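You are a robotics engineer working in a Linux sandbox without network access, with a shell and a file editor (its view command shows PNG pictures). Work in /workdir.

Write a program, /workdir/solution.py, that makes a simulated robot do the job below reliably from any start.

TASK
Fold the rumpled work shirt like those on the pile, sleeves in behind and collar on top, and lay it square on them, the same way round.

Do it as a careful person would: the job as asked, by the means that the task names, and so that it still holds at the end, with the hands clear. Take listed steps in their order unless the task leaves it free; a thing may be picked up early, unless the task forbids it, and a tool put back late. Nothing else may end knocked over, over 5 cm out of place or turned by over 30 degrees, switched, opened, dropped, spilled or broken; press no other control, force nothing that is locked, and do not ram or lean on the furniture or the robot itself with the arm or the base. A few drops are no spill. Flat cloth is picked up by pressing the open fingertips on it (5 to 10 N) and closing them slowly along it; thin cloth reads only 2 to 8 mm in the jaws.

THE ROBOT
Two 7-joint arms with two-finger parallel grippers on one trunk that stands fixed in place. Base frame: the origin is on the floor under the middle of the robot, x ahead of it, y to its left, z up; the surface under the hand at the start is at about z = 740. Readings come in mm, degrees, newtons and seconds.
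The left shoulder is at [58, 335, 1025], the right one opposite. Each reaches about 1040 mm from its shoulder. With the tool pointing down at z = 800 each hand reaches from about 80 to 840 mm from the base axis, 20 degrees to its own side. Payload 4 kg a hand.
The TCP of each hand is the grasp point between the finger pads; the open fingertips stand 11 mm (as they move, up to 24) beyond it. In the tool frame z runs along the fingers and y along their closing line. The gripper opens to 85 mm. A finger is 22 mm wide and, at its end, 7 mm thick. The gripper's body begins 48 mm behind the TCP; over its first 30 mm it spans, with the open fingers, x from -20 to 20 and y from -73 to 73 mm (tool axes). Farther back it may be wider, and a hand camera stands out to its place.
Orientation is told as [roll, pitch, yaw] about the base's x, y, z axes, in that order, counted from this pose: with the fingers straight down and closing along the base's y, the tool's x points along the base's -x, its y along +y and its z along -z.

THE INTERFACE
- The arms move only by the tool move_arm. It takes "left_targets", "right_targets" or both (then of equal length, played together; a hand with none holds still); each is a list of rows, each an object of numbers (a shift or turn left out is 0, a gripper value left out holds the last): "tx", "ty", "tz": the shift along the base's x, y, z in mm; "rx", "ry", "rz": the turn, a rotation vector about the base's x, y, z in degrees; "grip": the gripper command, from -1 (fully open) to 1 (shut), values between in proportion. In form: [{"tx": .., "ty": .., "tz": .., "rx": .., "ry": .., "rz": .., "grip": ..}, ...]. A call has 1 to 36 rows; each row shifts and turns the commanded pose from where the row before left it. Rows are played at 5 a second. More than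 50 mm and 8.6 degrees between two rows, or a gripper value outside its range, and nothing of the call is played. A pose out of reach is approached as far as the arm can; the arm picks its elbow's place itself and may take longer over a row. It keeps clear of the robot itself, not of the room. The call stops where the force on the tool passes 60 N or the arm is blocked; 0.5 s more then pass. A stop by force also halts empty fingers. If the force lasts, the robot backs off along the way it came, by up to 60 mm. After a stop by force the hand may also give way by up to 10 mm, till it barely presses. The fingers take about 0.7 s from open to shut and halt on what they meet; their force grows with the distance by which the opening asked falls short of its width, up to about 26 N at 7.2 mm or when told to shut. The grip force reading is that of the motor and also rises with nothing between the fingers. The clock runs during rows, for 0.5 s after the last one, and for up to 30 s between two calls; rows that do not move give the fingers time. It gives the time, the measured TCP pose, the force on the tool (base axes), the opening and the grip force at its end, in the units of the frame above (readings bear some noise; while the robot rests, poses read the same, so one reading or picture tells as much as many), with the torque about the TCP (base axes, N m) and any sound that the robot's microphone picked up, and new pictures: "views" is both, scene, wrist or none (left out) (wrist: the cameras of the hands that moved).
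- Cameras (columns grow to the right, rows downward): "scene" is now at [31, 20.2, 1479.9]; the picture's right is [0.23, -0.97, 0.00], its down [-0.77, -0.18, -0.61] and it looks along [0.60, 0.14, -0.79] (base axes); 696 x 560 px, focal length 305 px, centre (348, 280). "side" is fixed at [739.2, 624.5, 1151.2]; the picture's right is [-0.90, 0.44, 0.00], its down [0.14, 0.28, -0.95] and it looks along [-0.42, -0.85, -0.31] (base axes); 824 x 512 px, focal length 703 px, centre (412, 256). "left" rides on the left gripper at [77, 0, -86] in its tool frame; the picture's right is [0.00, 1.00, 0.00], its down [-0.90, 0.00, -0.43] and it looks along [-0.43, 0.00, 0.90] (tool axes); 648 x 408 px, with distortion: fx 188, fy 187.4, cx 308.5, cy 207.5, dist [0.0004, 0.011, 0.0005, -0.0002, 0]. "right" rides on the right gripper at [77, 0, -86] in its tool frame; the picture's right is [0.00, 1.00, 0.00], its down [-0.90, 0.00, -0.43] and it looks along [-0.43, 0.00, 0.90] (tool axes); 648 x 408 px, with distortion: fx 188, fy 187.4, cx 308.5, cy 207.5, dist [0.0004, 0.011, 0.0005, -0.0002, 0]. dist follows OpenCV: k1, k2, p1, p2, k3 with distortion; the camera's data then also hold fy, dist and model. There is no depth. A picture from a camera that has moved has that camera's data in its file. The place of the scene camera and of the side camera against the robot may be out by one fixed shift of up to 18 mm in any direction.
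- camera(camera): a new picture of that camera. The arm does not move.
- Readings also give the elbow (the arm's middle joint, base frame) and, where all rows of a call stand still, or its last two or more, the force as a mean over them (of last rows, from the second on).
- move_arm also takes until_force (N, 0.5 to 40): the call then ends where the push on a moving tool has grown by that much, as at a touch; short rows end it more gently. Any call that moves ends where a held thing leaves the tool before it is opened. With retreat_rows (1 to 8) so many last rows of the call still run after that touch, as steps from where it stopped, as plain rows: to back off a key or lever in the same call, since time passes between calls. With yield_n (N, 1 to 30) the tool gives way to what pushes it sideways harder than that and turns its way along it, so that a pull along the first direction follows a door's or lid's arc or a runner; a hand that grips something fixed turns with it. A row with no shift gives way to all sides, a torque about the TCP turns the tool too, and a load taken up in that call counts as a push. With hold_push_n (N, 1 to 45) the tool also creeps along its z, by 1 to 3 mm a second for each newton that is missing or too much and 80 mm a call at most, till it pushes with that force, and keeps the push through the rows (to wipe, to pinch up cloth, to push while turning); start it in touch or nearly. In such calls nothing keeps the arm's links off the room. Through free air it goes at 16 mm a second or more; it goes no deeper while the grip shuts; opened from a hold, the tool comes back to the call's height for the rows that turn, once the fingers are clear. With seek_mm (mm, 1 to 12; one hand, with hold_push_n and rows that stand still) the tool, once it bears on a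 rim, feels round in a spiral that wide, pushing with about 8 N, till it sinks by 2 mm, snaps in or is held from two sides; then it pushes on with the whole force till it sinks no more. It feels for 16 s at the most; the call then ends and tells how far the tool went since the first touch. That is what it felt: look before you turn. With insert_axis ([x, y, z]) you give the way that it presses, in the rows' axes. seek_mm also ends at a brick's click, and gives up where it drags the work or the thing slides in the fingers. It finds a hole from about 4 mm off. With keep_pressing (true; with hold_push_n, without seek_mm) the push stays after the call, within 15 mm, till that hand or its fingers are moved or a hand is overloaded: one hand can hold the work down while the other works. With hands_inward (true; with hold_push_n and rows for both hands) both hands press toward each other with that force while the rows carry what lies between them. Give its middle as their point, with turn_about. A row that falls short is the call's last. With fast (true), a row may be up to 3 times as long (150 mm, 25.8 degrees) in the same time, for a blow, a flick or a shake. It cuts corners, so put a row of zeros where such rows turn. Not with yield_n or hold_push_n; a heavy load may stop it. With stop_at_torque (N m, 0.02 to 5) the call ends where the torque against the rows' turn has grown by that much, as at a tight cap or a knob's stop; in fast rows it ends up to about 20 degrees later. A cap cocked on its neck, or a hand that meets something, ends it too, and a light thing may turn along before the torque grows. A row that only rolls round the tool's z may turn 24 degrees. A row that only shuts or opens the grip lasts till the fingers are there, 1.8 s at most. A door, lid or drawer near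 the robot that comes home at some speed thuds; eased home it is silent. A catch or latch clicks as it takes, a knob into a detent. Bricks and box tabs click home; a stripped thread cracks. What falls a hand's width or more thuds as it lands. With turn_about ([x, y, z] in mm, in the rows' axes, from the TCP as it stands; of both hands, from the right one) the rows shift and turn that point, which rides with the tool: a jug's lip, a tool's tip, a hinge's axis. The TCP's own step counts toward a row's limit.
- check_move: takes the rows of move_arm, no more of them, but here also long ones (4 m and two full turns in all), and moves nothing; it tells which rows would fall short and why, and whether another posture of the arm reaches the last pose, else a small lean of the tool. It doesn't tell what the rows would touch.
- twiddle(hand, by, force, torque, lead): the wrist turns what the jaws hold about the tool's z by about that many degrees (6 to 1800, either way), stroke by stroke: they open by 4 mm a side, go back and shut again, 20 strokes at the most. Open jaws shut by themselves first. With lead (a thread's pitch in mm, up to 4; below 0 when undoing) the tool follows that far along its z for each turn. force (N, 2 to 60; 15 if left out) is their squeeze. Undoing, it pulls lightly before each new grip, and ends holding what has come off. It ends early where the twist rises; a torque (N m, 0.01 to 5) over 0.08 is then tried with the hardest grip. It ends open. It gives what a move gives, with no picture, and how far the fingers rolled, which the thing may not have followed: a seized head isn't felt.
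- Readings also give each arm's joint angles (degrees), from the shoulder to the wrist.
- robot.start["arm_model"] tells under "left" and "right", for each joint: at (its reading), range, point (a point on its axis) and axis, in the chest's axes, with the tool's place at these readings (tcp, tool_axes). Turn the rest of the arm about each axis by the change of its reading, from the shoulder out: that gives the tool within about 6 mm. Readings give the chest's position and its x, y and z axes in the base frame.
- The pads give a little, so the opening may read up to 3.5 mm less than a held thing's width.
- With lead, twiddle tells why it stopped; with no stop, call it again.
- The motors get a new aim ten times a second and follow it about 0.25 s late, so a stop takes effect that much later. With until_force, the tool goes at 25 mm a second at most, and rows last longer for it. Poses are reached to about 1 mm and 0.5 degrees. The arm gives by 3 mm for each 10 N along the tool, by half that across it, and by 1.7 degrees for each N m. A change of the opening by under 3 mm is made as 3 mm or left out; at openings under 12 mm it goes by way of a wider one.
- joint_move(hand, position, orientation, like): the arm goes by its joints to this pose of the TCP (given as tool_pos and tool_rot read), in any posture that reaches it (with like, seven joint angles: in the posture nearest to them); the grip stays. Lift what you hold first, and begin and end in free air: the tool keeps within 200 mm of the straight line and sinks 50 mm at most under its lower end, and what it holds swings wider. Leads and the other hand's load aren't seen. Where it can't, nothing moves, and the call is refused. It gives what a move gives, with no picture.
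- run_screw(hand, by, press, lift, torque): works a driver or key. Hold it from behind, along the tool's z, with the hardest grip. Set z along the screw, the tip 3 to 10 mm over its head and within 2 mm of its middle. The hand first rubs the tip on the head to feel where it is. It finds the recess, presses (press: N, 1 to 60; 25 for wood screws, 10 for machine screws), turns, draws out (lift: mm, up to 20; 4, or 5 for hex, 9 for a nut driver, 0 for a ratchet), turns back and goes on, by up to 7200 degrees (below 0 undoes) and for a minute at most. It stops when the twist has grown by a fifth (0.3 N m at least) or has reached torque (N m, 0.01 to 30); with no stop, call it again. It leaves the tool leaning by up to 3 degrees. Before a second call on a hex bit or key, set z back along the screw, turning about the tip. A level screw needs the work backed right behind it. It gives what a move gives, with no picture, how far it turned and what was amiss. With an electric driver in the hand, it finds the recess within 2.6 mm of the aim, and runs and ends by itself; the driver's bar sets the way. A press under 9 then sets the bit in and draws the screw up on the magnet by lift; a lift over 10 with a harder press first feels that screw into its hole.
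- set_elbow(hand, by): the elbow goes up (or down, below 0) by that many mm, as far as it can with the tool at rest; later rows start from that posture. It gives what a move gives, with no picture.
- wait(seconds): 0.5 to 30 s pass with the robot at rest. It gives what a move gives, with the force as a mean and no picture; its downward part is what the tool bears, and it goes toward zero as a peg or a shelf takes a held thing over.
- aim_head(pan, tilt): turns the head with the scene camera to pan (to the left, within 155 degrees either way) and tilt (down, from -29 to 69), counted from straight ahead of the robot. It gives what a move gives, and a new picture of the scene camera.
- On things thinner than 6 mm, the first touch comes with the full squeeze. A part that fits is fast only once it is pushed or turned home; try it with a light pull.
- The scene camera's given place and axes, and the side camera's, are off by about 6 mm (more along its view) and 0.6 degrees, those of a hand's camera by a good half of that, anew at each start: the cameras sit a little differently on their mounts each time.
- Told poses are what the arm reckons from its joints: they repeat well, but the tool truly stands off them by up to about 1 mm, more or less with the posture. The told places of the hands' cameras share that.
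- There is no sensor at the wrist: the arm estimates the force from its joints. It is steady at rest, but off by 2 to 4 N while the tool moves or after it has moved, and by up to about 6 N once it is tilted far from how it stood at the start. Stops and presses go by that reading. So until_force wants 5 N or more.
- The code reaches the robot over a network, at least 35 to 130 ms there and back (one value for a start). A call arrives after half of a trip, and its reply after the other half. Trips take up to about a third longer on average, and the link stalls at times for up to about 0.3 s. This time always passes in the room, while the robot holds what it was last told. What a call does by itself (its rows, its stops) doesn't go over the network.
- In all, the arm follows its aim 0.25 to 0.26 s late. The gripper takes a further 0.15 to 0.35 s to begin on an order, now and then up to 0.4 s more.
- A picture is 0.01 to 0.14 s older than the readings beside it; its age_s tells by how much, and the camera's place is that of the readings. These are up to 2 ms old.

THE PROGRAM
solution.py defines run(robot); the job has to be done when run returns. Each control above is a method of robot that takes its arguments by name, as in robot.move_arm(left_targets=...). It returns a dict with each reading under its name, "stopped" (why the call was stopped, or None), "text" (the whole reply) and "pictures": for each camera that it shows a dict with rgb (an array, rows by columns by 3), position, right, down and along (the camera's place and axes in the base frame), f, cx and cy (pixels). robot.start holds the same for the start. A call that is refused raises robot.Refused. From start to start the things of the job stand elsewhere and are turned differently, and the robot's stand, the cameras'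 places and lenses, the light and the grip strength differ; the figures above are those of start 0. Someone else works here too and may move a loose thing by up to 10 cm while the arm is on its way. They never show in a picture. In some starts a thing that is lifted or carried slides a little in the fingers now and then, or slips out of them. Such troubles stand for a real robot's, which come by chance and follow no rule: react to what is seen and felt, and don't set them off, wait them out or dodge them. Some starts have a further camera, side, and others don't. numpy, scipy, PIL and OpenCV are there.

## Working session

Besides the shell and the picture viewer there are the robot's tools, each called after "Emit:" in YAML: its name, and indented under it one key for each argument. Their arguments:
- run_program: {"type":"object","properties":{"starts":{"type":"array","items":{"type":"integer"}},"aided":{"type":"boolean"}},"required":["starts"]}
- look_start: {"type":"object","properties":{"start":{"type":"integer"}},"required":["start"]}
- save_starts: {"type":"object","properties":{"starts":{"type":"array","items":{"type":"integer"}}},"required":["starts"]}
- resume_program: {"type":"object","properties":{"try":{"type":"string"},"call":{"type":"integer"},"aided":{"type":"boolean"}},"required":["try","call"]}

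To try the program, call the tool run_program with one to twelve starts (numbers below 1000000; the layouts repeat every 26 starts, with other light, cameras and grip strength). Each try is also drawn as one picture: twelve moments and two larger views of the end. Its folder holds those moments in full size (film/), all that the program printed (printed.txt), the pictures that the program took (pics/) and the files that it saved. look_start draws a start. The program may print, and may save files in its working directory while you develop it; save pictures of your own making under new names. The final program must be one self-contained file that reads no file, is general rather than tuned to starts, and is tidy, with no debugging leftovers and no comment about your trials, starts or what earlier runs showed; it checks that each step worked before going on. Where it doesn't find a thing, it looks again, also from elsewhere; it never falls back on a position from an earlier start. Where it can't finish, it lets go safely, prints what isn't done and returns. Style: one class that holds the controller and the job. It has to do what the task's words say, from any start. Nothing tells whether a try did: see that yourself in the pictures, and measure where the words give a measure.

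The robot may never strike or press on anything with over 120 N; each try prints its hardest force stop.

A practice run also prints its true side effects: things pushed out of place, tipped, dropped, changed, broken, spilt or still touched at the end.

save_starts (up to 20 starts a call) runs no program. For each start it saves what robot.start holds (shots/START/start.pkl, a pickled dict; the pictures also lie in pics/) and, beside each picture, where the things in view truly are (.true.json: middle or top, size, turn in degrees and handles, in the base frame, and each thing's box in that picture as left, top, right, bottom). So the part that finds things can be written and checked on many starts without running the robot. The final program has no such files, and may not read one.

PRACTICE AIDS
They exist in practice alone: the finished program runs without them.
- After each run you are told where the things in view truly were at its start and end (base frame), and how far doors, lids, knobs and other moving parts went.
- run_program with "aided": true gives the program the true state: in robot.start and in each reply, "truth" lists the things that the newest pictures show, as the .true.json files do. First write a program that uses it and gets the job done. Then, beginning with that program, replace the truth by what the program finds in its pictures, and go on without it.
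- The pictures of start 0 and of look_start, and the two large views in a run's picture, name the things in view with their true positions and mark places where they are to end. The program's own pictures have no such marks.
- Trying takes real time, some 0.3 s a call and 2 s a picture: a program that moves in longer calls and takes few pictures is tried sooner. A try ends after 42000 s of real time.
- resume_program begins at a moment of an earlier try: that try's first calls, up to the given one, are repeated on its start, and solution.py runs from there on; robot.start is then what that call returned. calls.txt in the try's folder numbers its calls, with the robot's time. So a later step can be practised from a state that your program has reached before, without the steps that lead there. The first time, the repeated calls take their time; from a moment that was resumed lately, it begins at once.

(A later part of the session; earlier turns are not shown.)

```bash
cd /workdir; sed -n 420,800p src/base.py
```

```text
            for hand, (tip, orientation, grip) in zip(poses, stage):
                orientation = reaching(hand, tip, orientation)
                tcp = tip + TCP_TO_TIPS * orientation.apply(UP)
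                changes[hand] = (tcp - last[hand][0], (orientation * last[hand][1].inv()).as_rotvec(degrees=True), grip)
                last[hand] = (tcp, orientation)
            count = 1 + int(max(max(np.linalg.norm(shift) / most_mm, np.linalg.norm(turn) / most_degrees)
                                for shift, turn, _ in changes.values()))
            stages += [number] * count
            for hand, (shift, turn, grip) in changes.items():
                row = dict(zip(("tx", "ty", "tz", "rx", "ry", "rz"), (np.append(shift, turn) / count).tolist()))
                steps[hand] += [row if grip is None else dict(row, grip=grip)] * count
        for first in range(0, len(stages), 36):
            reply = self.call("move_arm", fast=fast, views=views if first + 36 >= len(stages) else "none",
                              **{hand + "_targets": rows[first:first + 36] for hand, rows in steps.items()})
            slip = re.search(r"row (\d+).*left the tool", reply["stopped"] or "")
            if slip and resumed < 3 and self.hold() >= ONE_LAYER:
                number = stages[min(first + int(slip.group(1)), len(stages)) - 1]
                return self.play({hand: way[number:] for hand, way in poses.items()}, fast, views, resumed + 1)
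            if slip:
                raise Slip("the cloth slipped out of the fingers")
            if reply["stopped"]:
                raise Setback(f"the arms were stopped ({reply['stopped']})")
        for hand in poses:
            if np.linalg.norm(np.array(self.state[hand + "_tool_pos"]) - last[hand][0]) > 25:
                raise Setback(f"the {hand} hand fell short")
        return reply

    def glide(self, ways, step=46.0, ease=2, yaws=None, straighten=False, views="none"):
        """Move the fingertips together along polylines, starting and ending gently."""
        lines = {hand: np.vstack([self.tip(hand), way]) for hand, way in ways.items()}
        turns = {hand: (yaws or {}).get(hand, self.yaw[hand]) - self.yaw[hand] for hand in ways}
        legs = np.max([np.linalg.norm(np.diff(line, axis=0), axis=1) for line in lines.values()], axis=0)
        marks = np.append(0, np.cumsum(legs + 1e-6))
        count = ease + 1 + int(max(marks[-1] / step, max(map(abs, turns.values())) / (step / 7)))
        pace = np.minimum(ease + 1, np.minimum(np.arange(1, count + 1), np.arange(count, 0, -1)))
        poses = {}
        for hand, line in lines.items():
            poses[hand] = []
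            for done in np.cumsum(pace) / pace.sum():
                tip = np.array([np.interp(done * marks[-1], marks, line[:, axis]) for axis in range(3)])
                duck = self.duck[hand] * (1 - done * straighten)
                poses[hand].append((tip, attitude(hand, tip, self.yaw[hand] + done * turns[hand], duck), None))
            self.yaw[hand] += turns[hand]
            self.duck[hand] = duck
        return self.play(poses, fast=step > 48, views=views)

    def home(self, hands=HANDS):
        for hand in hands:
            side = np.sign(SHOULDER[hand][1])
            self.call("joint_move", hand=hand, position=[480, 290 * side, 1100], orientation=[0, 0, 180],
                      like=[6, 20, 0, 75, 0, 85, -6 * side])
            self.yaw[hand], self.duck[hand] = 180.0, 0.0

    def park(self, hand, y):
        """Take an idle hand at least as far to its own side as `y`."""
        tip = self.tip(hand)
        if (y - tip[1]) * SHOULDER[hand][1] > 0:
            self.glide({hand: [[440, y, 1075]]}, step=90, ease=1, yaws={hand: 180.0})

    def raise_elbows(self, hands=HANDS):
        """Turning the wrists makes the elbows wander; put them back on top."""
        for hand in hands:
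            if abs(self.swivel(hand)) > 9:
                self.call("set_elbow", hand=hand, by=300)

    # ---- seeing ----

    def scan(self, columns):
        """Hand-camera pictures of the table's whole depth; `columns` gives the y of each hand that looks."""
        rows = [(self.edge + 150, 0.0), (min(self.edge + 420, 640.0), max(0.0, (self.edge - 200) / 9))]
        if np.mean([self.tip(hand)[0] for hand in columns]) > self.edge + 300:
            rows.reverse()
        pictures = []
        for x, lean in rows:
            poses = {}
            for hand, y in columns.items():
                tip = np.array([x + 5 * lean, y, 1075.0])
                upright = attitude(hand, tip, 180.0)
                tilted = leaning((1, 0), lean) * Rotation.from_euler("z", 180, degrees=True)
                poses[hand] = [(tip, tilted if lean and (least_lean(hand, tip, (1, 0)) or 0) < lean else upright, -1.0)]
                self.yaw[hand] = 180.0
            reply = self.play(poses, fast=True, views="wrist")
            pictures += [reply["pictures"][hand] for hand in columns]
        self.raise_elbows()
        return pictures

    def find_workspace(self):
        """Find the table's edge, the pile, and the free stretch of table between it and the other things."""
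        for columns in ({"left": 290, "right": -290}, {"left": 450, "right": -150}):
            pictures = self.scan(columns)
            blue = top_view(pictures, PILE_TOP - 7)[1]
            fits = [self.fit_pile(outline) for outline in outlines(blue > BLUE, 50000)]
            if fits and min(cost for _, cost in fits) < 14:
                break
        else:
            raise Setback("the pile was not found")
        self.pile = min(fits, key=lambda fit: fit[1])[0]
        colours, blue = top_view(pictures, TABLE + 4)
        rows, columns = (MAP_X[:, 0] < 430) & (MAP_X[:, 0] > 170), np.abs(MAP_Y[0]) < 350
        band, bare = colours[rows][:, columns], (blue[rows][:20, columns] < 0.2).all(0)
        change = np.median(np.abs(band / (np.median(band[:20], axis=0) + 1) - 1).max(-1)[:, bare], axis=1)
        self.edge = float(MAP_X[rows, 0][np.argmax(change > 0.22)]) if change.max() > 0.22 else 200.0
        grey = colours.mean(-1)
        other = (grey > 1.3 * cv2.medianBlur(np.minimum(grey, 255).astype(np.uint8), 91)) | (blue < -0.35)
        other &= (MAP_X > self.edge + 30) & (MAP_X < self.edge + 450) & (cv2.erode(grey, np.ones((25, 25))) > 5)
        for outline in outlines(blue > 0.25, 15000):
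            other &= ~region(outline, 25)
        self.locate_pile()
        right = self.pile_edge() + 8
        self.left_end = min([y for y in (o[:, 1].min() for o in outlines(other, 400)) if y > right + 300], default=right + 780)
        self.measure_room()

    def measure_room(self):
        left, right = self.left_end, self.pile_edge() + 8
        self.room = left - right
        self.middle = float(np.clip(100, min(right + 380, (left + right) / 2), max(left - 380, (left + right) / 2)))

    def watch_pile(self, pictures):
        """Notice if someone has moved the pile."""
        near = region(place(self.pile, whole(FOLDED)), 150)
        for outline in outlines((top_view(pictures, PILE_TOP - 6)[1] > BLUE) & near, 70000):
            pose, cost = self.fit_pile(outline)
            self.note("watch", off=pose - self.pile, cost=cost)
            if cost < 6 and np.linalg.norm(pose[:2] - self.pile[:2]) > 35:
                self.pile = pose
                self.measure_room()

    def calibrate(self, hand, xy, height):
        """Find how far a hand's camera sees things off their place: look at the cloth at `xy` twice, half a turn apart."""
        target = np.append(xy, height)
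        outward = unit((target - SHOULDER[hand])[:2])
        neutral = heading(outward) + 180
        for lean in range(0, 50, 5):
            tilt = leaning(outward, lean)
            needed = least_lean(hand, target + tilt.apply([0, 0, 330]) + np.append(20 * outward, 0), outward)
            if needed is not None and needed <= lean:
                break
        self.glide({hand: [target + tilt.apply([0, 0, 330])]}, step=90, ease=1, yaws={hand: neutral})
        seen = []
        for yaw in (neutral - 90, neutral, neutral + 90, neutral):
            turn = tilt * Rotation.from_euler("z", yaw, degrees=True)
            tip = target + turn.apply([CAMERA_OUT * (yaw != neutral), 0, 330])
            reply = self.play({hand: [(tip, turn, -1.0)]}, fast=True, views="none" if yaw == neutral else "wrist")
            self.raise_elbows([hand])
            if yaw != neutral:
                near = np.hypot(MAP_X - xy[0], MAP_Y - xy[1]) < 260
                patches = outlines((top_view([reply["pictures"][hand]], height)[1] > BLUE) & near, 8000)
                seen += [(centre(patch), turn) for patch in patches[:1]]
        if len(seen) == 2 and np.linalg.norm(seen[0][0] - seen[1][0]) < 30:
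            self.bias[hand] += seen[0][1].inv().apply(np.append(seen[0][0] - seen[1][0], 0) / 2) * [1, 1, 0]
        self.note("bias " + hand, bias=self.bias[hand], lean=lean)

    @staticmethod
    def fit_pile(outline):
        depth = depth_map(outline)
        return min((refine(depth, sample(whole(FOLDED)), (*outline.mean(0), angle), 30.0) for angle in (-20, 0, 20)),
                   key=lambda fit: fit[1])

    def pile_edge(self):
        """The y of the pile's leftmost point."""
        return place(self.pile, whole(FOLDED))[:, 1].max()

    def view_pile(self, height):
        """The pile, with whatever cloth touches it, seen from straight above."""
        self.park("left", self.pile[1] + 560)
        for shift in (0, 100, -100):
            colours, blue = top_view(self.scan({"right": max(self.pile[1] + shift, -640.0)}), height)
            patches = outlines((blue > BLUE) & region(place(self.pile, whole(FOLDED)), 220), 50000)
            if patches:
                return View(colours, blue, min(patches, key=lambda patch: np.linalg.norm(centre(patch) - self.pile[:2])))
        raise Setback("the pile was not found again")

    def locate_pile(self):
        """Measure the bare pile; returns its view."""
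        for _ in range(3):
            view, before = self.view_pile(PILE_TOP - 6), self.pile
            self.pile = self.fit_pile(view.outline)[0]
            if np.linalg.norm(self.pile[:2] - before[:2]) < 80:
                break
        return view

    def survey(self, height=4.0):
        """Look for the shirt on the free part of the table, then more widely."""
        for spread in (210, 340):
            columns = {"left": min(self.middle + spread, 720.0), "right": self.middle - spread}
            pictures = self.scan(columns)
            self.watch_pile(pictures)
            view = self.shirt_in(*top_view(pictures, TABLE + height))
            if view:
                return view
        raise Setback("the shirt was not found")

    def shirt_in(self, colours, blue):
        """The view of the largest patch of cloth beside the pile, or None."""
        pile = np.vstack([place(self.pile, whole(FOLDED)) + shift for shift in ((0, 6), (30, -70), (-30, -70))])
        cloth = (blue > BLUE) & ~region(cv2.convexHull(np.float32(pile))[:, 0], 12) & (MAP_X > self.edge - 90)
        patches = outlines(cloth, 8000)
        return View(colours, blue, patches[0]) if patches else None

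    # ---- handling cloth ----

    def pinch_pose(self, hand, xy, normal, give, floor=0.0, scoop=0.0, duck=0.0, hover=105.0):
        """Fingertip point, orientation, yaw and awkwardness of a pinch with both fingertips on the table."""
        options = []
        for closing in normal + np.linspace(-give, give, 9):
            outward = toward(closing + 90)
            radial = outward @ unit(xy - SHOULDER[hand][:2])
            outward = outward * np.sign(radial + 1e-6)
            under_wrist = xy + WRIST_TO_TIPS * np.radians(scoop) * toward(closing)
            leans = [least_lean(hand, above(under_wrist, height), outward, duck) for height in (floor, floor + hover - 40)]
            if None not in leans and max(map(abs, leans)) < 56:
                lean, yaw = max(leans, key=abs), yaw_for(hand, xy, closing)
                turn = leaning(outward, lean) * leaning(toward(closing), -scoop) * Rotation.from_euler("z", yaw, degrees=True)
                tip = above(xy, floor + 9 * abs(np.sin(np.radians(lean))))
                options.append((tip, turn, yaw, (not duck) * abs(lean) + 0.15 * abs(closing - normal) + 80 * duck * (1 - abs(radial))))
        return min(options, key=lambda option: option[3], default=(None, None, None, np.inf))

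    def approach(self, goals, width, height=105.0):
        """Turn the wrists where they are, then bring each hand to hover over its (fingertip point, orientation, yaw)."""
        ready, hover = {}, {}
        for hand, (tip, turn, self.yaw[hand]) in goals.items():
            ready[hand] = [(self.tip(hand), attitude(hand, self.tip(hand), self.yaw[hand]), opening(width))]
            hover[hand] = [(tip + height * turn.apply(UP) + rise * UP, turn, None) for rise in (40, 0)]
        for poses in (ready, hover):
            self.play(poses, fast=True)
            self.raise_elbows(goals)

    def pinch(self, spots, width=44.0, floor=0.5, scoop=0.0, lift=30.0, descent=(105, 14, 5)):
        """Press the open fingertips on the cloth at each hand's spot, shut them, lift, and check the hold."""
        goals = {hand: self.pinch_pose(hand, *spot, floor, scoop, self.duck[hand], descent[0])[:3] for hand, spot in spots.items()}
        if any(tip is None for tip, _, _ in goals.values()):
            raise Setback("the cloth is out of reach")
        self.approach(goals, width, descent[0])
        grasp = {hand: [(tip + height * UP, turn, None) for height in descent[1:]]
                 + [(tip, turn, None), (tip, turn, 1.0), (tip + lift * UP, turn, None)] for hand, (tip, turn, _) in goals.items()}
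        self.holding |= set(spots)
        self.play(grasp)
        self.check_hold()

    def pinch_layers(self, rims, width=50.0, floor=0.0):
        """Pinch a thick edge: the inner finger rests on top while the outer one slides along the table toward it."""
        stages, goals, count = {}, {}, int(width / 12)
        for hand, (xy, normal, give) in rims.items():
            yaw = self.pinch_pose(hand, xy - width / 2 * toward(normal), normal, give, floor, 24.0, self.duck[hand])[2]
            if yaw is None:
                raise Setback("the cloth is out of reach")
            closing = normal + wrap(yaw + 90 - normal, 180)
            stages[hand] = []
            for gap, scoop in zip(np.linspace(width, 14, count), np.linspace(10, 24, count)):
                height = floor + (gap / 2 + 7) * np.sin(np.radians(scoop)) - retraction(gap)
                middle = xy - (width - gap / 2) * toward(closing)
                tip, turn, _, _ = self.pinch_pose(hand, middle, closing, 0.0, height, scoop, self.duck[hand])
                if tip is None:
                    raise Setback("the cloth is out of reach")
                stages[hand].append((tip, turn, opening(gap)))
            goals[hand] = (*stages[hand][0][:2], yaw)
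        self.approach(goals, width)
        self.holding |= set(rims)
        self.play({hand: [(poses[0][0] + height * UP, poses[0][1], None) for height in (22, 9, 0)]
                   for hand, poses in stages.items()})
        self.play({hand: poses[1:] + [(*poses[-1][:2], 1.0)] for hand, poses in stages.items()})
        self.check_hold()

    def take(self, view, choose, least=TWO_LAYERS, pinch=None, width=44.0, floor=0.5, **how):
        """Pinch the spots that `choose` finds in a view; after a poor hold, look again and open wider.

        Returns the places that are held and the view in which they were found.
        """
        for attempt in range(3):
            spots = choose(view)
            try:
                (pinch or self.pinch)(spots, width + 12 * (attempt > 0), min(floor, 2.0) if attempt else floor, **how)
                if self.hold() >= least or attempt == 2:
                    return {hand: spot[0] for hand, spot in spots.items()}, view
            except Slip:
                pass
            self.glide({hand: [above(self.tip(hand)[:2], 12)] for hand in spots}, ease=0)
            self.release({hand: 35 * toward(spot[1]) for hand, spot in spots.items()}, width=30)
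            before, view = view, self.survey()
            if np.linalg.norm(centre(view.outline) - centre(before.outline)) > 30:
                raise Setback("the shirt was moved")
        raise Setback("the cloth could not be pinched")

    def hold(self):
        """The thinnest hold of the hands that should hold cloth."""
        return min((self.state[hand + "_width"] for hand in self.holding), default=np.inf)

    def check_hold(self):
        if self.hold() < ONE_LAYER:
            raise Slip("a hand holds no cloth")

    def carry(self, ways, **options):
        self.glide(ways, **options)
        self.check_hold()

    def release(self, wipes, width=24.0, rise=0.0):
        """Open the fingers a little and stroke outward by each hand's shift, which lays the pinched end flat.

        Over other cloth the stroke has to rise, or it drags the end along.
        """
        poses = {}
        for hand, shift in wipes.items():
            tip, turn = self.tip(hand), self.orientation(hand)
            way = [tip + np.append(shift, rise) / 2, tip + np.append(shift, rise), tip + np.append(shift, 90)]
            poses[hand] = [(tip, turn, opening(width))] + [
                (p, attitude(hand, p, self.yaw[hand], self.duck[hand]), None) for p in way]
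            self.duck[hand] = 0.0
        self.holding -= set(wipes)
        self.play(poses)

    def lay(self, ends, drop, turn=0.0, turn_back=None):
        """Hang the cloth from both hands, then let it down moving away from the robot till they are at `ends`.

        With `turn_back`, each hand then comes back by so much, which folds the held side in.
        """
        far = np.mean([xy[0] for xy in ends.values()])
        travel = min(drop + 12, far - NEAREST_HANG)

        def way(*stations):
            return {hand: [above((far - travel + ahead, xy[1]) + ahead / travel * np.array([xy[0] - far, 0]), height)
                           for ahead, height in stations] for hand, xy in ends.items()}

        yaws = {hand: yaw_for(hand, ends[hand], self.yaw[hand] + 90) for hand in HANDS}
        yaws = {hand: self.yaw[hand] + np.clip(yaws[hand] + turn - self.yaw[hand], -60, 60) for hand in HANDS}
        self.carry(way((0, drop + 40)), step=85, ease=3, yaws=yaws)
        self.carry(way((15, travel - 20), (0.8 * travel, 0.22 * travel), (travel, 8 if turn_back is None else 16)), ease=1)
        if turn_back is None:
            self.release({"left": np.array([38.0, 15.0]), "right": np.array([38.0, -15.0])})
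        else:
            self.fold_over(ends, {hand: ends[hand] - (back, 0) for hand, back in zip(HANDS, turn_back)})
            self.release({"left": np.array([-16.0, 8.0]), "right": np.array([-16.0, -8.0])})

    def put_down(self, hand):
        """Let the shirt down from one hand on the free part of the table."""
        x, y = self.edge + 250, max(min(self.middle, 250.0), self.pile_edge() + 220)
        self.park(*(("right", y - 330) if hand == "left" else ("left", y + 330)))
        self.carry({hand: [above((x, y), 740)]}, step=80, ease=3, yaws={hand: 180.0}, straighten=True)
        self.carry({hand: [above((x, y + 50), 70)]}, step=60, ease=1)
        self.release({hand: np.array([0.0, 10.0])}, width=70)

    def let_go(self):
        """After a setback: put down what is still held up, and clear the hands."""
        held = [hand for hand in HANDS if hand in self.holding and self.state[hand + "_width"] >= ONE_LAYER
                and self.tip(hand)[2] > PILE_TOP + 60]
        self.holding = set(held[:1])
        for hand in HANDS:
            if hand not in self.holding:
                tip = self.tip(hand)
                self.play({hand: [(tip, self.orientation(hand), opening(50))]})
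                if tip[2] < 950:
                    back = np.append(30 * unit(SHOULDER[hand][:2] - tip[:2]), 0)
                    self.glide({hand: [tip + 60 * UP, tip + back + 200 * UP]}, step=70, ease=0, straighten=True)
        for hand in held[:1]:
            self.put_down(hand)
        self.home()

    # ---- spreading the shirt out ----

    def lay_by_diagonal(self, view, aim, floor):
        """Hang the shirt from the spot of its rim nearest to `aim`, take its lowest corner too, and lay it out.

        Returns the two places at which it was let go.
        """
        def choose(seen):
            rim = seen.outline[seen.outline[:, 0] > self.edge + 12]
            point = rim[np.linalg.norm(rim - aim, axis=1).argmin()]
            return seen.rim(point, give=55, inset=28) if heaped else seen.rim(point, give=40)

        heaped = floor > 1
        x, y = self.edge + 210, min(self.middle - 170, 170.0)
        if self.pinch_pose("left", *choose(view), floor, 8, hover=170)[0] is None:
            self.park("left", choose(view)[0][1] + 330)
            self.take(view, lambda seen: {"right": choose(seen)}, ONE_LAYER, floor=2.0, **HEAP_PINCH)
            self.put_down("right")
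            return []
        self.park("right", min(y - 260, choose(view)[0][1] - 340))
        self.take(view, lambda seen: {"left": choose(seen)}, ONE_LAYER, floor=floor, **(HEAP_PINCH if heaped else {}))
        self.park("right", y - 260)
        self.carry({"left": [above((x, y), 860)]}, step=90, ease=3, yaws={"left": 180.0})
        lookout = [x - 20, y - 200, 1030]
        self.carry({"left": [above((x, y + 10), 770), above((x, y + 380), 420)], "right": [self.tip("right"), lookout]},
```

```bash
cd /workdir; sed -n 800,1195p src/base.py
```

```text
        self.carry({"left": [above((x, y + 10), 770), above((x, y + 380), 420)], "right": [self.tip("right"), lookout]},
                   step=60, ease=1, yaws={"right": 180.0})
        tail = self.pinch_tail(lookout)
        half = min(y + 780 - tail[1], 720.0, self.room - 70) / 2
        self.note("tail", y=y, tail=tail, half=half)
        far = min(self.edge + 530, 850.0)
        ends = {"left": np.array([far, self.middle + half - 10]), "right": np.array([far, self.middle - half - 10])}
        self.lay(ends, 530)
        return list(ends.values())

    def pinch_tail(self, lookout):
        """Pinch with the right hand the end of the shirt that trails on the table from the left; returns its place."""
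        for attempt in range(4):
            view = self.shirt_in(*top_view([self.call("camera", camera="right")["pictures"]["right"]], TABLE + 4))
            spot = view and view.rim(view.farthest([0, -1]), give=40, inset=13 + 11 * attempt)
            if not spot or spot[0][1] > self.tip("left")[1] - 130:
                self.carry({"left": [self.tip("left") + [0, 90, -90]]}, ease=1)
                continue
            try:
                self.pinch({"right": spot}, min(44 + 14 * attempt, 72))
                return spot[0]
            except Slip:
                self.holding.discard("right")
                self.check_hold()
                self.play({"right": [(self.tip("right"), self.orientation("right"), -1.0)]})
                self.glide({"right": [lookout]}, step=90, ease=0, yaws={"right": 180.0})
        raise Setback("the lowest corner could not be pinched")

    def lay_by_side(self, view, pose, hold, lies_open, fold):
        """Take one side by its upper `hold` and its hem corner, and lay the shirt along the table with that side farthest."""
        def choose(seen):
            places = place(pose, hold), seen.hem_corner(pose, np.sign(hold[0]))
            return {hand: seen.rim(np.maximum(xy, (self.edge + 22, -np.inf)), give)
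                    for hand, xy, give in zip(HANDS, places, (30, 40))}

        held, _ = self.take(view, choose)
        between = held["left"] - held["right"]
        out = np.clip(2 * (SHOULDER_HOLD[1] - hold[1]), 0, 85)  # how far out on the sleeve the left hand holds
        span = np.clip(np.linalg.norm(between) + 6, 562, 580) if lies_open else 550 - 0.35 * out
        # Before the last fold, the whole of the near sleeve has to lie on the table.
        far, hem = max(self.edge + (556 if fold else 512), 803.0), self.middle - 330
        ends = {"left": np.array([far + out, hem + span]), "right": np.array([far, hem])}
        self.note("lay", held=[unplace(pose, xy) for xy in held.values()], span=span, fold=fold, back=self.turn_back)
        self.lay(ends, SHIRT[:, 0].max() + SHOULDER_HOLD[0] - 10, wrap(90 - heading(between)) / 2, self.turn_back if fold else None)
        return list(ends.values())

    def open_pose(self, view):
        """The shirt's pose if its near half lies open with the collar to the left, else None; and its flaws, under 1 if flat."""
        points, normals = sample(whole(SHIRT))
        body = (points[:, 0] > -241) & (points[:, 0] < 110)
        guess = search(view.depth, view.outline, (points[body], normals[body]), np.zeros(2), range(66, 120, 6))[0]
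        _, corners, neck, cost = view.frame(guess, 200)
        hem = corners[-1] + 238 * unit(corners[1] - corners[-1])
        pose = np.append(hem, heading(neck[:2] - hem))
        length, skew = np.linalg.norm(neck[:2] - pose[:2]), abs(wrap(neck[2] - pose[2]))
        slant = abs(wrap(heading(corners[-1] - corners[1]) - 90 - pose[2]))
        near, far = np.min([view.edges(pose, along) * (-1, 1) for along in (40, 200, 330)], axis=0)
        creases = view.creases(pose, (-FOLD, 0), (30, 600))
        self.note("flat?", pose=pose, collar=cost, length=length, skew=skew, hem=slant, near=near, far=far, up=view.face_up(pose), creases=creases, excess=view.excess(pose, 1))
        if cost > 7 or not 590 < length < 690 or max(skew, slant) > 16 or near < 185 or far < 80:
            return None, np.inf
        return pose, max(cost / 6, abs(length - 650) / 30, skew / 9, slant / 8, (240 - near) / 25, creases / 0.055)

    def clear_side(self, view, ends):
        """A side whose hem corner shows: whether the left hand can take its upper end, the pose, and that hold."""
        sides = []
        for sign in (1, -1):
            pose, cost = view.side(sign)
            expected = any(np.linalg.norm(place(pose, (240 * sign, 0)) - end) < 130 for end in ends)
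            leftward = 20 < wrap(pose[2]) < 160
            self.note("side", sign=sign, pose=pose, cost=cost, expected=expected, up=view.face_up(pose))
            if cost < (13.5 if expected and leftward else 10):
                sides.append((cost, leftward, pose, SHOULDER_HOLD * [sign, 1]))
        pose, cost = view.bare_hem()
        sleeve = unplace(pose, view.farthest(place((0, 0, pose[2]), (-0.7, 1))))
        self.note("hem", pose=pose, cost=min(cost, 99), sleeve=sleeve)
        if cost < 7.2 and 430 < sleeve[1] < 640:
            sides.append((cost + 3, True, pose, sleeve))
        return min(sides, key=lambda side: side[0], default=(0, False, None, None))[1:]

    def spread(self):
        """Lay the shirt flat and face down along the table, its far side folded in; returns its view and pose."""
        ends, flips, misses, folded = [], 0, 0, False
        while True:
            view = self.survey()
            pose, flaws = self.open_pose(view)
            lies_open = pose is not None
            if lies_open and folded:
                excess = view.excess(pose, 1)
                self.turn_back += np.clip(excess, -25, 25)
                if max(flaws, np.abs(excess).max() / 20) < max(1, flips / 4):
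                    return view, pose
            if self.lays >= MOST_LAYS:
                raise Setback("the shirt would not lie flat")
            self.lays += 1
            folded = lies_open and view.face_up(pose)
            leftward, pose, hold = (True, pose, SHOULDER_HOLD * [-1, 1]) if lies_open else self.clear_side(view, ends)
            try:
                if leftward and misses < 2 and flips < (8 if lies_open else 3):
                    ends, flips = self.lay_by_side(view, pose, hold, lies_open, folded), flips + 1
                else:
                    if flips and ends:
                        aim = ends[0] + (60, 100)  # the far shoulder, as the other hem corner then hangs lowest
                    elif pose is not None and misses < 2:
                        aim = place(pose, (np.copysign(335, hold[0]), 545))
                    else:
                        aim = NEAR if ends else RIGHT if self.lays == 1 else LEFT
                    floor = 0.5 if ends else 7.0 if self.lays == 1 else 2.0
                    ends, flips, folded = self.lay_by_diagonal(view, aim, floor), 0, False
                misses = 0
            except Setback as setback:
                print(f"Spreading the shirt again: {setback}.")
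                self.let_go()
                ends, misses, folded = [], misses + 1, False

    # ---- folding ----

    def check(self, faults):
        """Raise the first of the named faults that is present; the last attempt goes on regardless."""
        present = [name for name, found in faults.items() if found]
        if present and self.strict:
            raise Setback(present[0])
        return present

    def fold_over(self, spots, targets):
        """Swing the pinched shoulder and hem corner over in an arc from `spots` to `targets`."""
        ways = {}
        for hand, landing in zip(HANDS, (22, 14)):
            middle, radius = (spots[hand] + targets[hand]) / 2, (spots[hand] - targets[hand]) / 2
            ways[hand] = [above(middle + radius * np.cos(angle), landing + 0.8 * np.linalg.norm(radius) * np.sin(angle))
                          for angle in np.radians([25, 50, 75, 105, 130, 155, 180])]
        self.carry(ways, step=38.0, ease=1)

    def fold_side(self, view, pose):
        """Fold the near side onto the back with its sleeve across it, making up in part for the far side's fold."""
        def choose(seen):
            out = np.clip(place(pose, (0, 545))[0] - self.edge - 18, 265, 338)
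            return {"left": seen.rim(place(pose, (-out, np.interp(out, SHIRT[5:3:-1, 0], SHIRT[5:3:-1, 1]))), give=30),
                    "right": seen.rim(seen.hem_corner(pose, -1), give=40)}

        excess = np.clip(view.excess(pose, 1), -24, 24)
        held, seen = self.take(view, choose, lift=15)
        pose = seen.follow(view, pose, pose)
        spots = unplace(pose, list(held.values()))
        targets = np.column_stack([excess - self.turn_over - spots[:, 0], (max(spots[0, 1] - 2, 548), spots[1, 1] + 2)])
        self.fold_over(held, dict(zip(HANDS, place(pose, targets))))
        self.release({hand: place((0, 0, pose[2]), (wipe, 0)) for hand, wipe in (("left", 36), ("right", 46))})
        view = self.survey(7)
        error = view.excess(pose, -1) + excess / 2
        self.turn_over -= np.clip(error, -25, 25)
        self.note("sides", held=spots, stops=targets[:, 0], pose=pose, error=error, edges=[view.edges(pose, a) for a in (40, 150, 300, 450, 570)], neck=unplace(pose, view.frame(pose)[2][:2]))
        widths = [np.ptp(view.edges(pose, along)) for along in range(300, 541, 40)]
        self.check({"the near side is not folded straight": np.abs(error).max() > 30,
                    "the sides are not folded straight": max(abs(np.mean(widths) - 272) / 26, np.ptp(widths) / 45) > 1})
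        return view, pose

    def far_and_near(self, spots):
        """Share out two spots that lie one behind the other; the near hand ducks under the far one's arm."""
        spots = sorted(spots, key=lambda spot: -spot[0][0])
        far, near = min((HANDS, HANDS[::-1]), key=lambda hands: max(
            self.pinch_pose(hand, *spot, 3.0)[3] for hand, spot in zip(hands, spots)) + 8 * (hands[0] == "right"))
        self.duck[near] = 1.0
        return dict(zip((far, near), spots))

    def fold_hem(self, view, pose):
        """Roll the hem over onto the shoulders; returns the package's view and pose."""
        def choose(seen):
            return self.far_and_near([(place(pose, (across, seen.ends(pose, across)[0] + 9)), pose[2] + 180, 60.0)
                                      for across in seen.edges(pose, 40) + (20, -20)])

        pose = view.frame(pose)[0]
        held, view = self.take(view, choose, width=52.0, floor=2.0, scoop=4, lift=20)
        pose, _, neck, _ = view.frame(pose)
        length, way = np.linalg.norm(neck[:2] - pose[:2]), toward(pose[2])
        drag = place(pose, (0, 620))[1] - max(300.0, self.pile_edge() + 375)
        if drag > 40:
            self.carry({hand: [above(xy + 8 * way, 70), above(xy + (12 - drag) * way, 70)] for hand, xy in held.items()}, ease=1)
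            pose, held = np.append(pose[:2] - drag * way, pose[2]), {hand: xy - drag * way for hand, xy in held.items()}
        reach = 2 * (length + GROWTH - FOLDED_LENGTH) - 28
        stations = ((30, 75), (110, 85), (reach - 150, 85), (reach - 40, 56), (reach, 38))
        self.carry({hand: [above(xy + ahead * way, height) for ahead, height in stations] for hand, xy in held.items()}, ease=1)
        self.release({hand: 28 * way + 6 * unit(xy - sum(held.values()) / 2) for hand, xy in held.items()}, width=32, rise=28)
        view = self.survey(12)
        pose = view.package(pose)
        self.check_package(view, pose)
        return view, pose

    def check_package(self, view, pose):
        edges = np.array([view.edges(pose, along) for along in range(30, 271, 10)])
        width, length = np.median(np.ptp(edges, axis=1)), view.length(pose)
        neck = view.frame(np.append(place(pose, (0, length - 670)), pose[2]))[2]
        self.note("package", pose=pose, edges=edges[::4], ends=[view.ends(pose, a) for a in (-115, -75, 0, 75, 115)], neck=unplace(pose, neck[:2]))
        print(f"The folded shirt measures {width:.0f} by {length:.0f} mm.")
        self.check({"the folded shirt is not of the pile's size": max(abs(width - 2 * FOLD), abs(length + GROWTH - FOLDED_LENGTH)) > TOLERANCE,
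                    "something sticks out of the folded shirt": np.abs(edges).max() > width / 2 + 20,
                    "the collar is not in the middle": abs(unplace(pose, neck[:2])[0]) > TOLERANCE})

    # ---- stacking ----

    def slide_pile(self, target):
        """Push the pile sideways to the pose `target` with the right hand's spread fingertips, low on its side."""
        way = target[:2] - self.pile[:2]
        across = place((0, 0, self.pile[2]), (1, 0))
        normal = heading(across * np.sign(way @ across))
        slant = np.clip(wrap(heading(way) - normal), -28, 28)
        push = toward(normal + slant)
        contact = self.pile[:2] - push * (FOLD + 9) / np.cos(np.radians(slant))
        distance = way @ push
        yaw = yaw_for("right", contact + way / 2, self.pile[2])

        def low(mark, height=0.0):
            xy, turned = contact + mark * push, (target[2] - self.pile[2]) * np.clip(2 * mark / distance, 0, 1)
            for skew in range(0, 50, 3):
                outward = toward(self.pile[2] + turned - 90 + skew)
                lean = least_lean("right", above(xy, 60 * (mark < 0)), outward)
                if lean is not None and lean < 30:
                    break
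            else:
                raise Setback("the pile's side is out of reach")
            if way[1] < 0:
                lean = max(lean, 15.0) if lean > -1 else lean
            elif lean > 9:
                # Turn the hand so that neither fingertip stands higher than the lowest shirt.
                turned += max(0.0, skew - np.degrees(np.arcsin(0.14 / np.sin(np.radians(lean)))))
            turn = leaning(outward, lean) * Rotation.from_euler("z", yaw + turned, degrees=True)
            return above(xy, height + 2.5 + np.abs(turn.as_matrix()[2, :2]) @ [11, 33] - retraction(52)), turn, opening(52)

        self.approach({"right": (*low(-45)[:2], yaw)}, 52)
        self.play({"right": [low(-45, 40), low(-45, 12), low(-45)]})
        self.note("down", plan=low(-45)[0], off=self.tip("right") - low(-45)[0])
        self.play({"right": [low(-35), low(-25)]})
        self.note("down", plan=low(-25)[0], off=self.tip("right") - low(-25)[0])
        if self.tip("right")[2] > low(-25)[0][2] + 5:
            raise Setback("the fingers did not get down beside the pile")
        marks = np.append([-15, -5, 5, 17], np.linspace(32, max(distance - 10, 32), 2 + int(distance / 26)))
        self.play({"right": [low(mark) for mark in marks[marks < distance]]
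                   + [low(distance), low(distance - 15), low(distance - 40, 5), low(distance - 40, 150)]})
        self.yaw["right"] += target[2] - self.pile[2]
        self.pile = np.append(self.pile[:2] + distance * push, target[2])

    def square_pile(self):
        """Measure the pile, and push its top shirt back if a push has slid it along the one below."""
        for _ in range(3):
            left, right = self.locate_pile().edges(self.pile, 0)
            self.note("pile width", edges=[left, right])
            if right - left < 2 * FOLD + 25:
                return
            self.pile[:2] = place(self.pile, (left + FOLD, 0))
            self.slide_pile(np.append(place(self.pile, (right - left - 2 * FOLD + 15, 0)), self.pile[2]))
        raise Setback("the pile is not square")

    def fetch_pile(self, view):
        """Slide the pile toward the folded shirt if the left hand could not otherwise reach over it."""
        self.locate_pile()
        for attempt in range(3):
            corners = place(self.pile, [(-115, 205), (-115, -180)]) - SHOULDER["left"][:2]
            wanted = max(-y - np.sqrt(max(reach ** 2 - x ** 2, 0)) for (x, y), reach in zip(corners, (930, 860)))
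            distance = min(wanted, view.outline[:, 1].min() - self.pile_edge() - 70)
            if distance < (50 if attempt else 30):
                return
            if self.pile_home is None:
                self.pile_home = self.pile.copy()
            self.slide_pile(self.pile + [0, distance, 0])
            self.square_pile()
        raise Setback("the pile could not be brought within reach")

    def return_pile(self):
        """Push the pile back to where it stood."""
        for attempt in range(4):
            if self.pile_home is None or abs(self.pile_home[1] - self.pile[1]) < 18:
                return
            if attempt < 3:
                before, pose = self.view_pile(PILE_TOP + 5), self.pile
                self.slide_pile(self.pile_home)
                self.pile = self.view_pile(PILE_TOP + 5).follow(before, pose, self.pile)
                self.note("returned", pose=self.pile, home=self.pile_home)
        raise Setback("the pile is not back in its place")

    def stack(self, view, pose):
        """Lift the package by its fold, turn it, and lay it on the pile collar first, toward the robot."""
        def choose(seen):
            self.duck["right"] = 1.6
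            spots = zip(HANDS, seen.edges(pose, 45)[::-1] + (-32, 32))
            return {hand: (place(pose, (across, seen.ends(pose, across)[0] - 7)), pose[2] + 180, 20.0) for hand, across in spots}

        _, view = self.take(view, choose, ALL_LAYERS, self.pinch_layers, width=50.0, floor=0.0)
        pose = view.package(np.append(place(pose, (0, -40)), pose[2]))
        across, bites = (dict(zip(HANDS, values)) for values in unplace(pose, [self.tip(hand)[:2] for hand in HANDS]).T)
        bite = np.mean(list(bites.values()))
        # The hand that holds nearer to the collar stays lower, so that the shirt hangs straight.
        lower = {hand: bites[hand] - bite for hand in HANDS}
        hang, lift = view.length(pose) - 45, PILE_TOP - TABLE
        last = 47 - (view.length(pose) + GROWTH) / 2
        self.note("stack", pose=pose, held=[unplace(pose, self.tip(hand)[:2]) for hand in HANDS], hang=hang)
        self.carry({hand: [above(place(pose, (across[hand], bite + ahead * hang)), rise * hang + 15 - lower[hand])
                           for ahead, rise in ((0, 0.1), (0.15, 0.5), (0.3, 0.9), (0.2, 1.15))] for hand in HANDS}, step=38)
        self.on_pile = True
        origin, start = place(pose, (0, bite + 0.2 * hang)), place(self.pile, (0, last + hang + 25))
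        turn = wrap(self.pile[2] + 180 - pose[2])
        yaws = {}
        for hand in HANDS:
            neutral = heading(self.pile[:2] - SHOULDER[hand][:2]) + 180
            yaws[hand] = np.clip(self.yaw[hand] + turn, neutral - 115, neutral + 115)
        route = [(*(origin + (start - origin) * done), pose[2] + turn * done) for done in np.linspace(0.2, 1, 5)]
        self.carry({hand: [above(place(stop, (across[hand], 0)), hang + lift + 35 - lower[hand]) for stop in route]
                    for hand in HANDS}, yaws=yaws, step=38, ease=5, straighten=True)
        stations = ((hang + 25, hang, 0), (hang - 25, hang - 40, 0), (90, 70, 0.3), (35, 30, 1), (0, 20, 1))
        self.carry({hand: [above(place(self.pile, (-across[hand], last + ahead + flat * lower[hand])),
                                 lift + height - (1 - flat) * lower[hand]) for ahead, height, flat in stations]
                    for hand in HANDS}, step=36)
        self.release({hand: place((0, 0, self.pile[2]), (0, -36)) for hand in HANDS}, width=40)

    def check_stack(self):
        """Check that the shirt lies on the pile, print up and within its edges; returns the faults."""
        view = self.view_pile(PILE_TOP + 10)
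        overhang = (np.abs(unplace(self.pile, view.outline)).max(0) - (FOLD, FOLDED_LENGTH / 2)).max()
        lettering = unplace(self.pile, view.lettering())
        offset, slant = np.inf, np.inf
        if len(lettering) > 40:
            offset, slant = np.abs(lettering.mean(0) - PRINT).max(), np.degrees(np.arctan(np.polyfit(*lettering.T, 1)[0]))
        self.note("placed", edges=[view.edges(self.pile, a) for a in (-150, -75, 0, 60, 120)], ends=[view.ends(self.pile, a) for a in (-115, -75, 0, 75, 115)], print=lettering.mean(0) if len(lettering) else 0, slant=slant, creases=view.creases(self.pile, (-110, 110), (-150, 90)))
        print(f"On the pile it overhangs by {overhang:.0f} mm, and its print is {offset:.0f} mm out of place.")
        return self.check({"the shirt overhangs the pile": overhang > TOLERANCE + 5,
                           "the shirt does not lie square on the pile": offset > TOLERANCE + 3 or abs(slant) > 15})

    def clear_pile(self):
        """Take the shirt off the pile if it touches it, and put it down on the free part of the table."""
        for angle in (130, -130, 20, 160, -30):
            beside = self.shirt_in(*top_view(self.scan({"left": self.middle + 210, "right": self.middle - 210}), TABLE + 4))
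            if beside and beside.outline[:, 1].min() > self.pile_edge() + 35:
                self.on_pile = False
                return
            view = self.view_pile(PILE_TOP)
            spot = view.rim(view.farthest(toward(self.pile[2] + angle)), give=55, inset=24)
            raised = (np.abs(unplace(self.pile, spot[0])) < (FOLD + 40, FOLDED_LENGTH / 2 + 40)).all()
            try:
                self.pinch({"right": spot}, floor=2.0 + raised * (PILE_TOP - TABLE), lift=120, **HEAP_PINCH)
                self.put_down("right")
            except Setback:
                self.let_go()
        raise Setback("the shirt could not be taken off the pile")

    # ---- the job ----

    def prepare(self):
        self.home()
        self.find_workspace()
        self.calibrate("right", self.pile[:2], PILE_TOP - 6)
        heap = centre(self.survey(30).outline)
        self.park("right", heap[1] - 450)
        self.calibrate("left", heap, TABLE + 30)

    def start_over(self):
        self.let_go()
        if self.on_pile:
            self.clear_pile()
        self.locate_pile()
        self.return_pile()
        self.measure_room()

    def fold_and_stack(self):
        """Returns what is amiss with the shirt on the pile."""
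        view, pose = self.fold_hem(*self.fold_side(*self.spread()))
        self.fetch_pile(view)
        self.stack(view, pose)
        return self.check_stack()

    def run(self):
        troubles = (Setback, self.robot.Refused)
        undone, prepared = [], False
        for attempt in range(ATTEMPTS):
            self.strict = attempt < ATTEMPTS - 1 and self.lays < MOST_LAYS - 5
            try:
                if prepared:
                    self.start_over()
                else:
                    self.prepare()
                    prepared = True
                undone = self.fold_and_stack()
                break
            except troubles as trouble:
                print(f"Attempt {attempt + 1} did not work out: {trouble}.")
                undone = [f"the shirt is not folded and stacked ({trouble})"]
        for step in (self.let_go, self.return_pile, self.home):
            try:
                step()
            except troubles as trouble:
                undone.append(str(trouble))
        print("Not done: " + "; ".join(undone) + "." if undone else "The shirt lies folded on the pile.")

    def note(self, what, **facts):
        pass


def run(robot):
    ShirtFolder(robot).run()
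```

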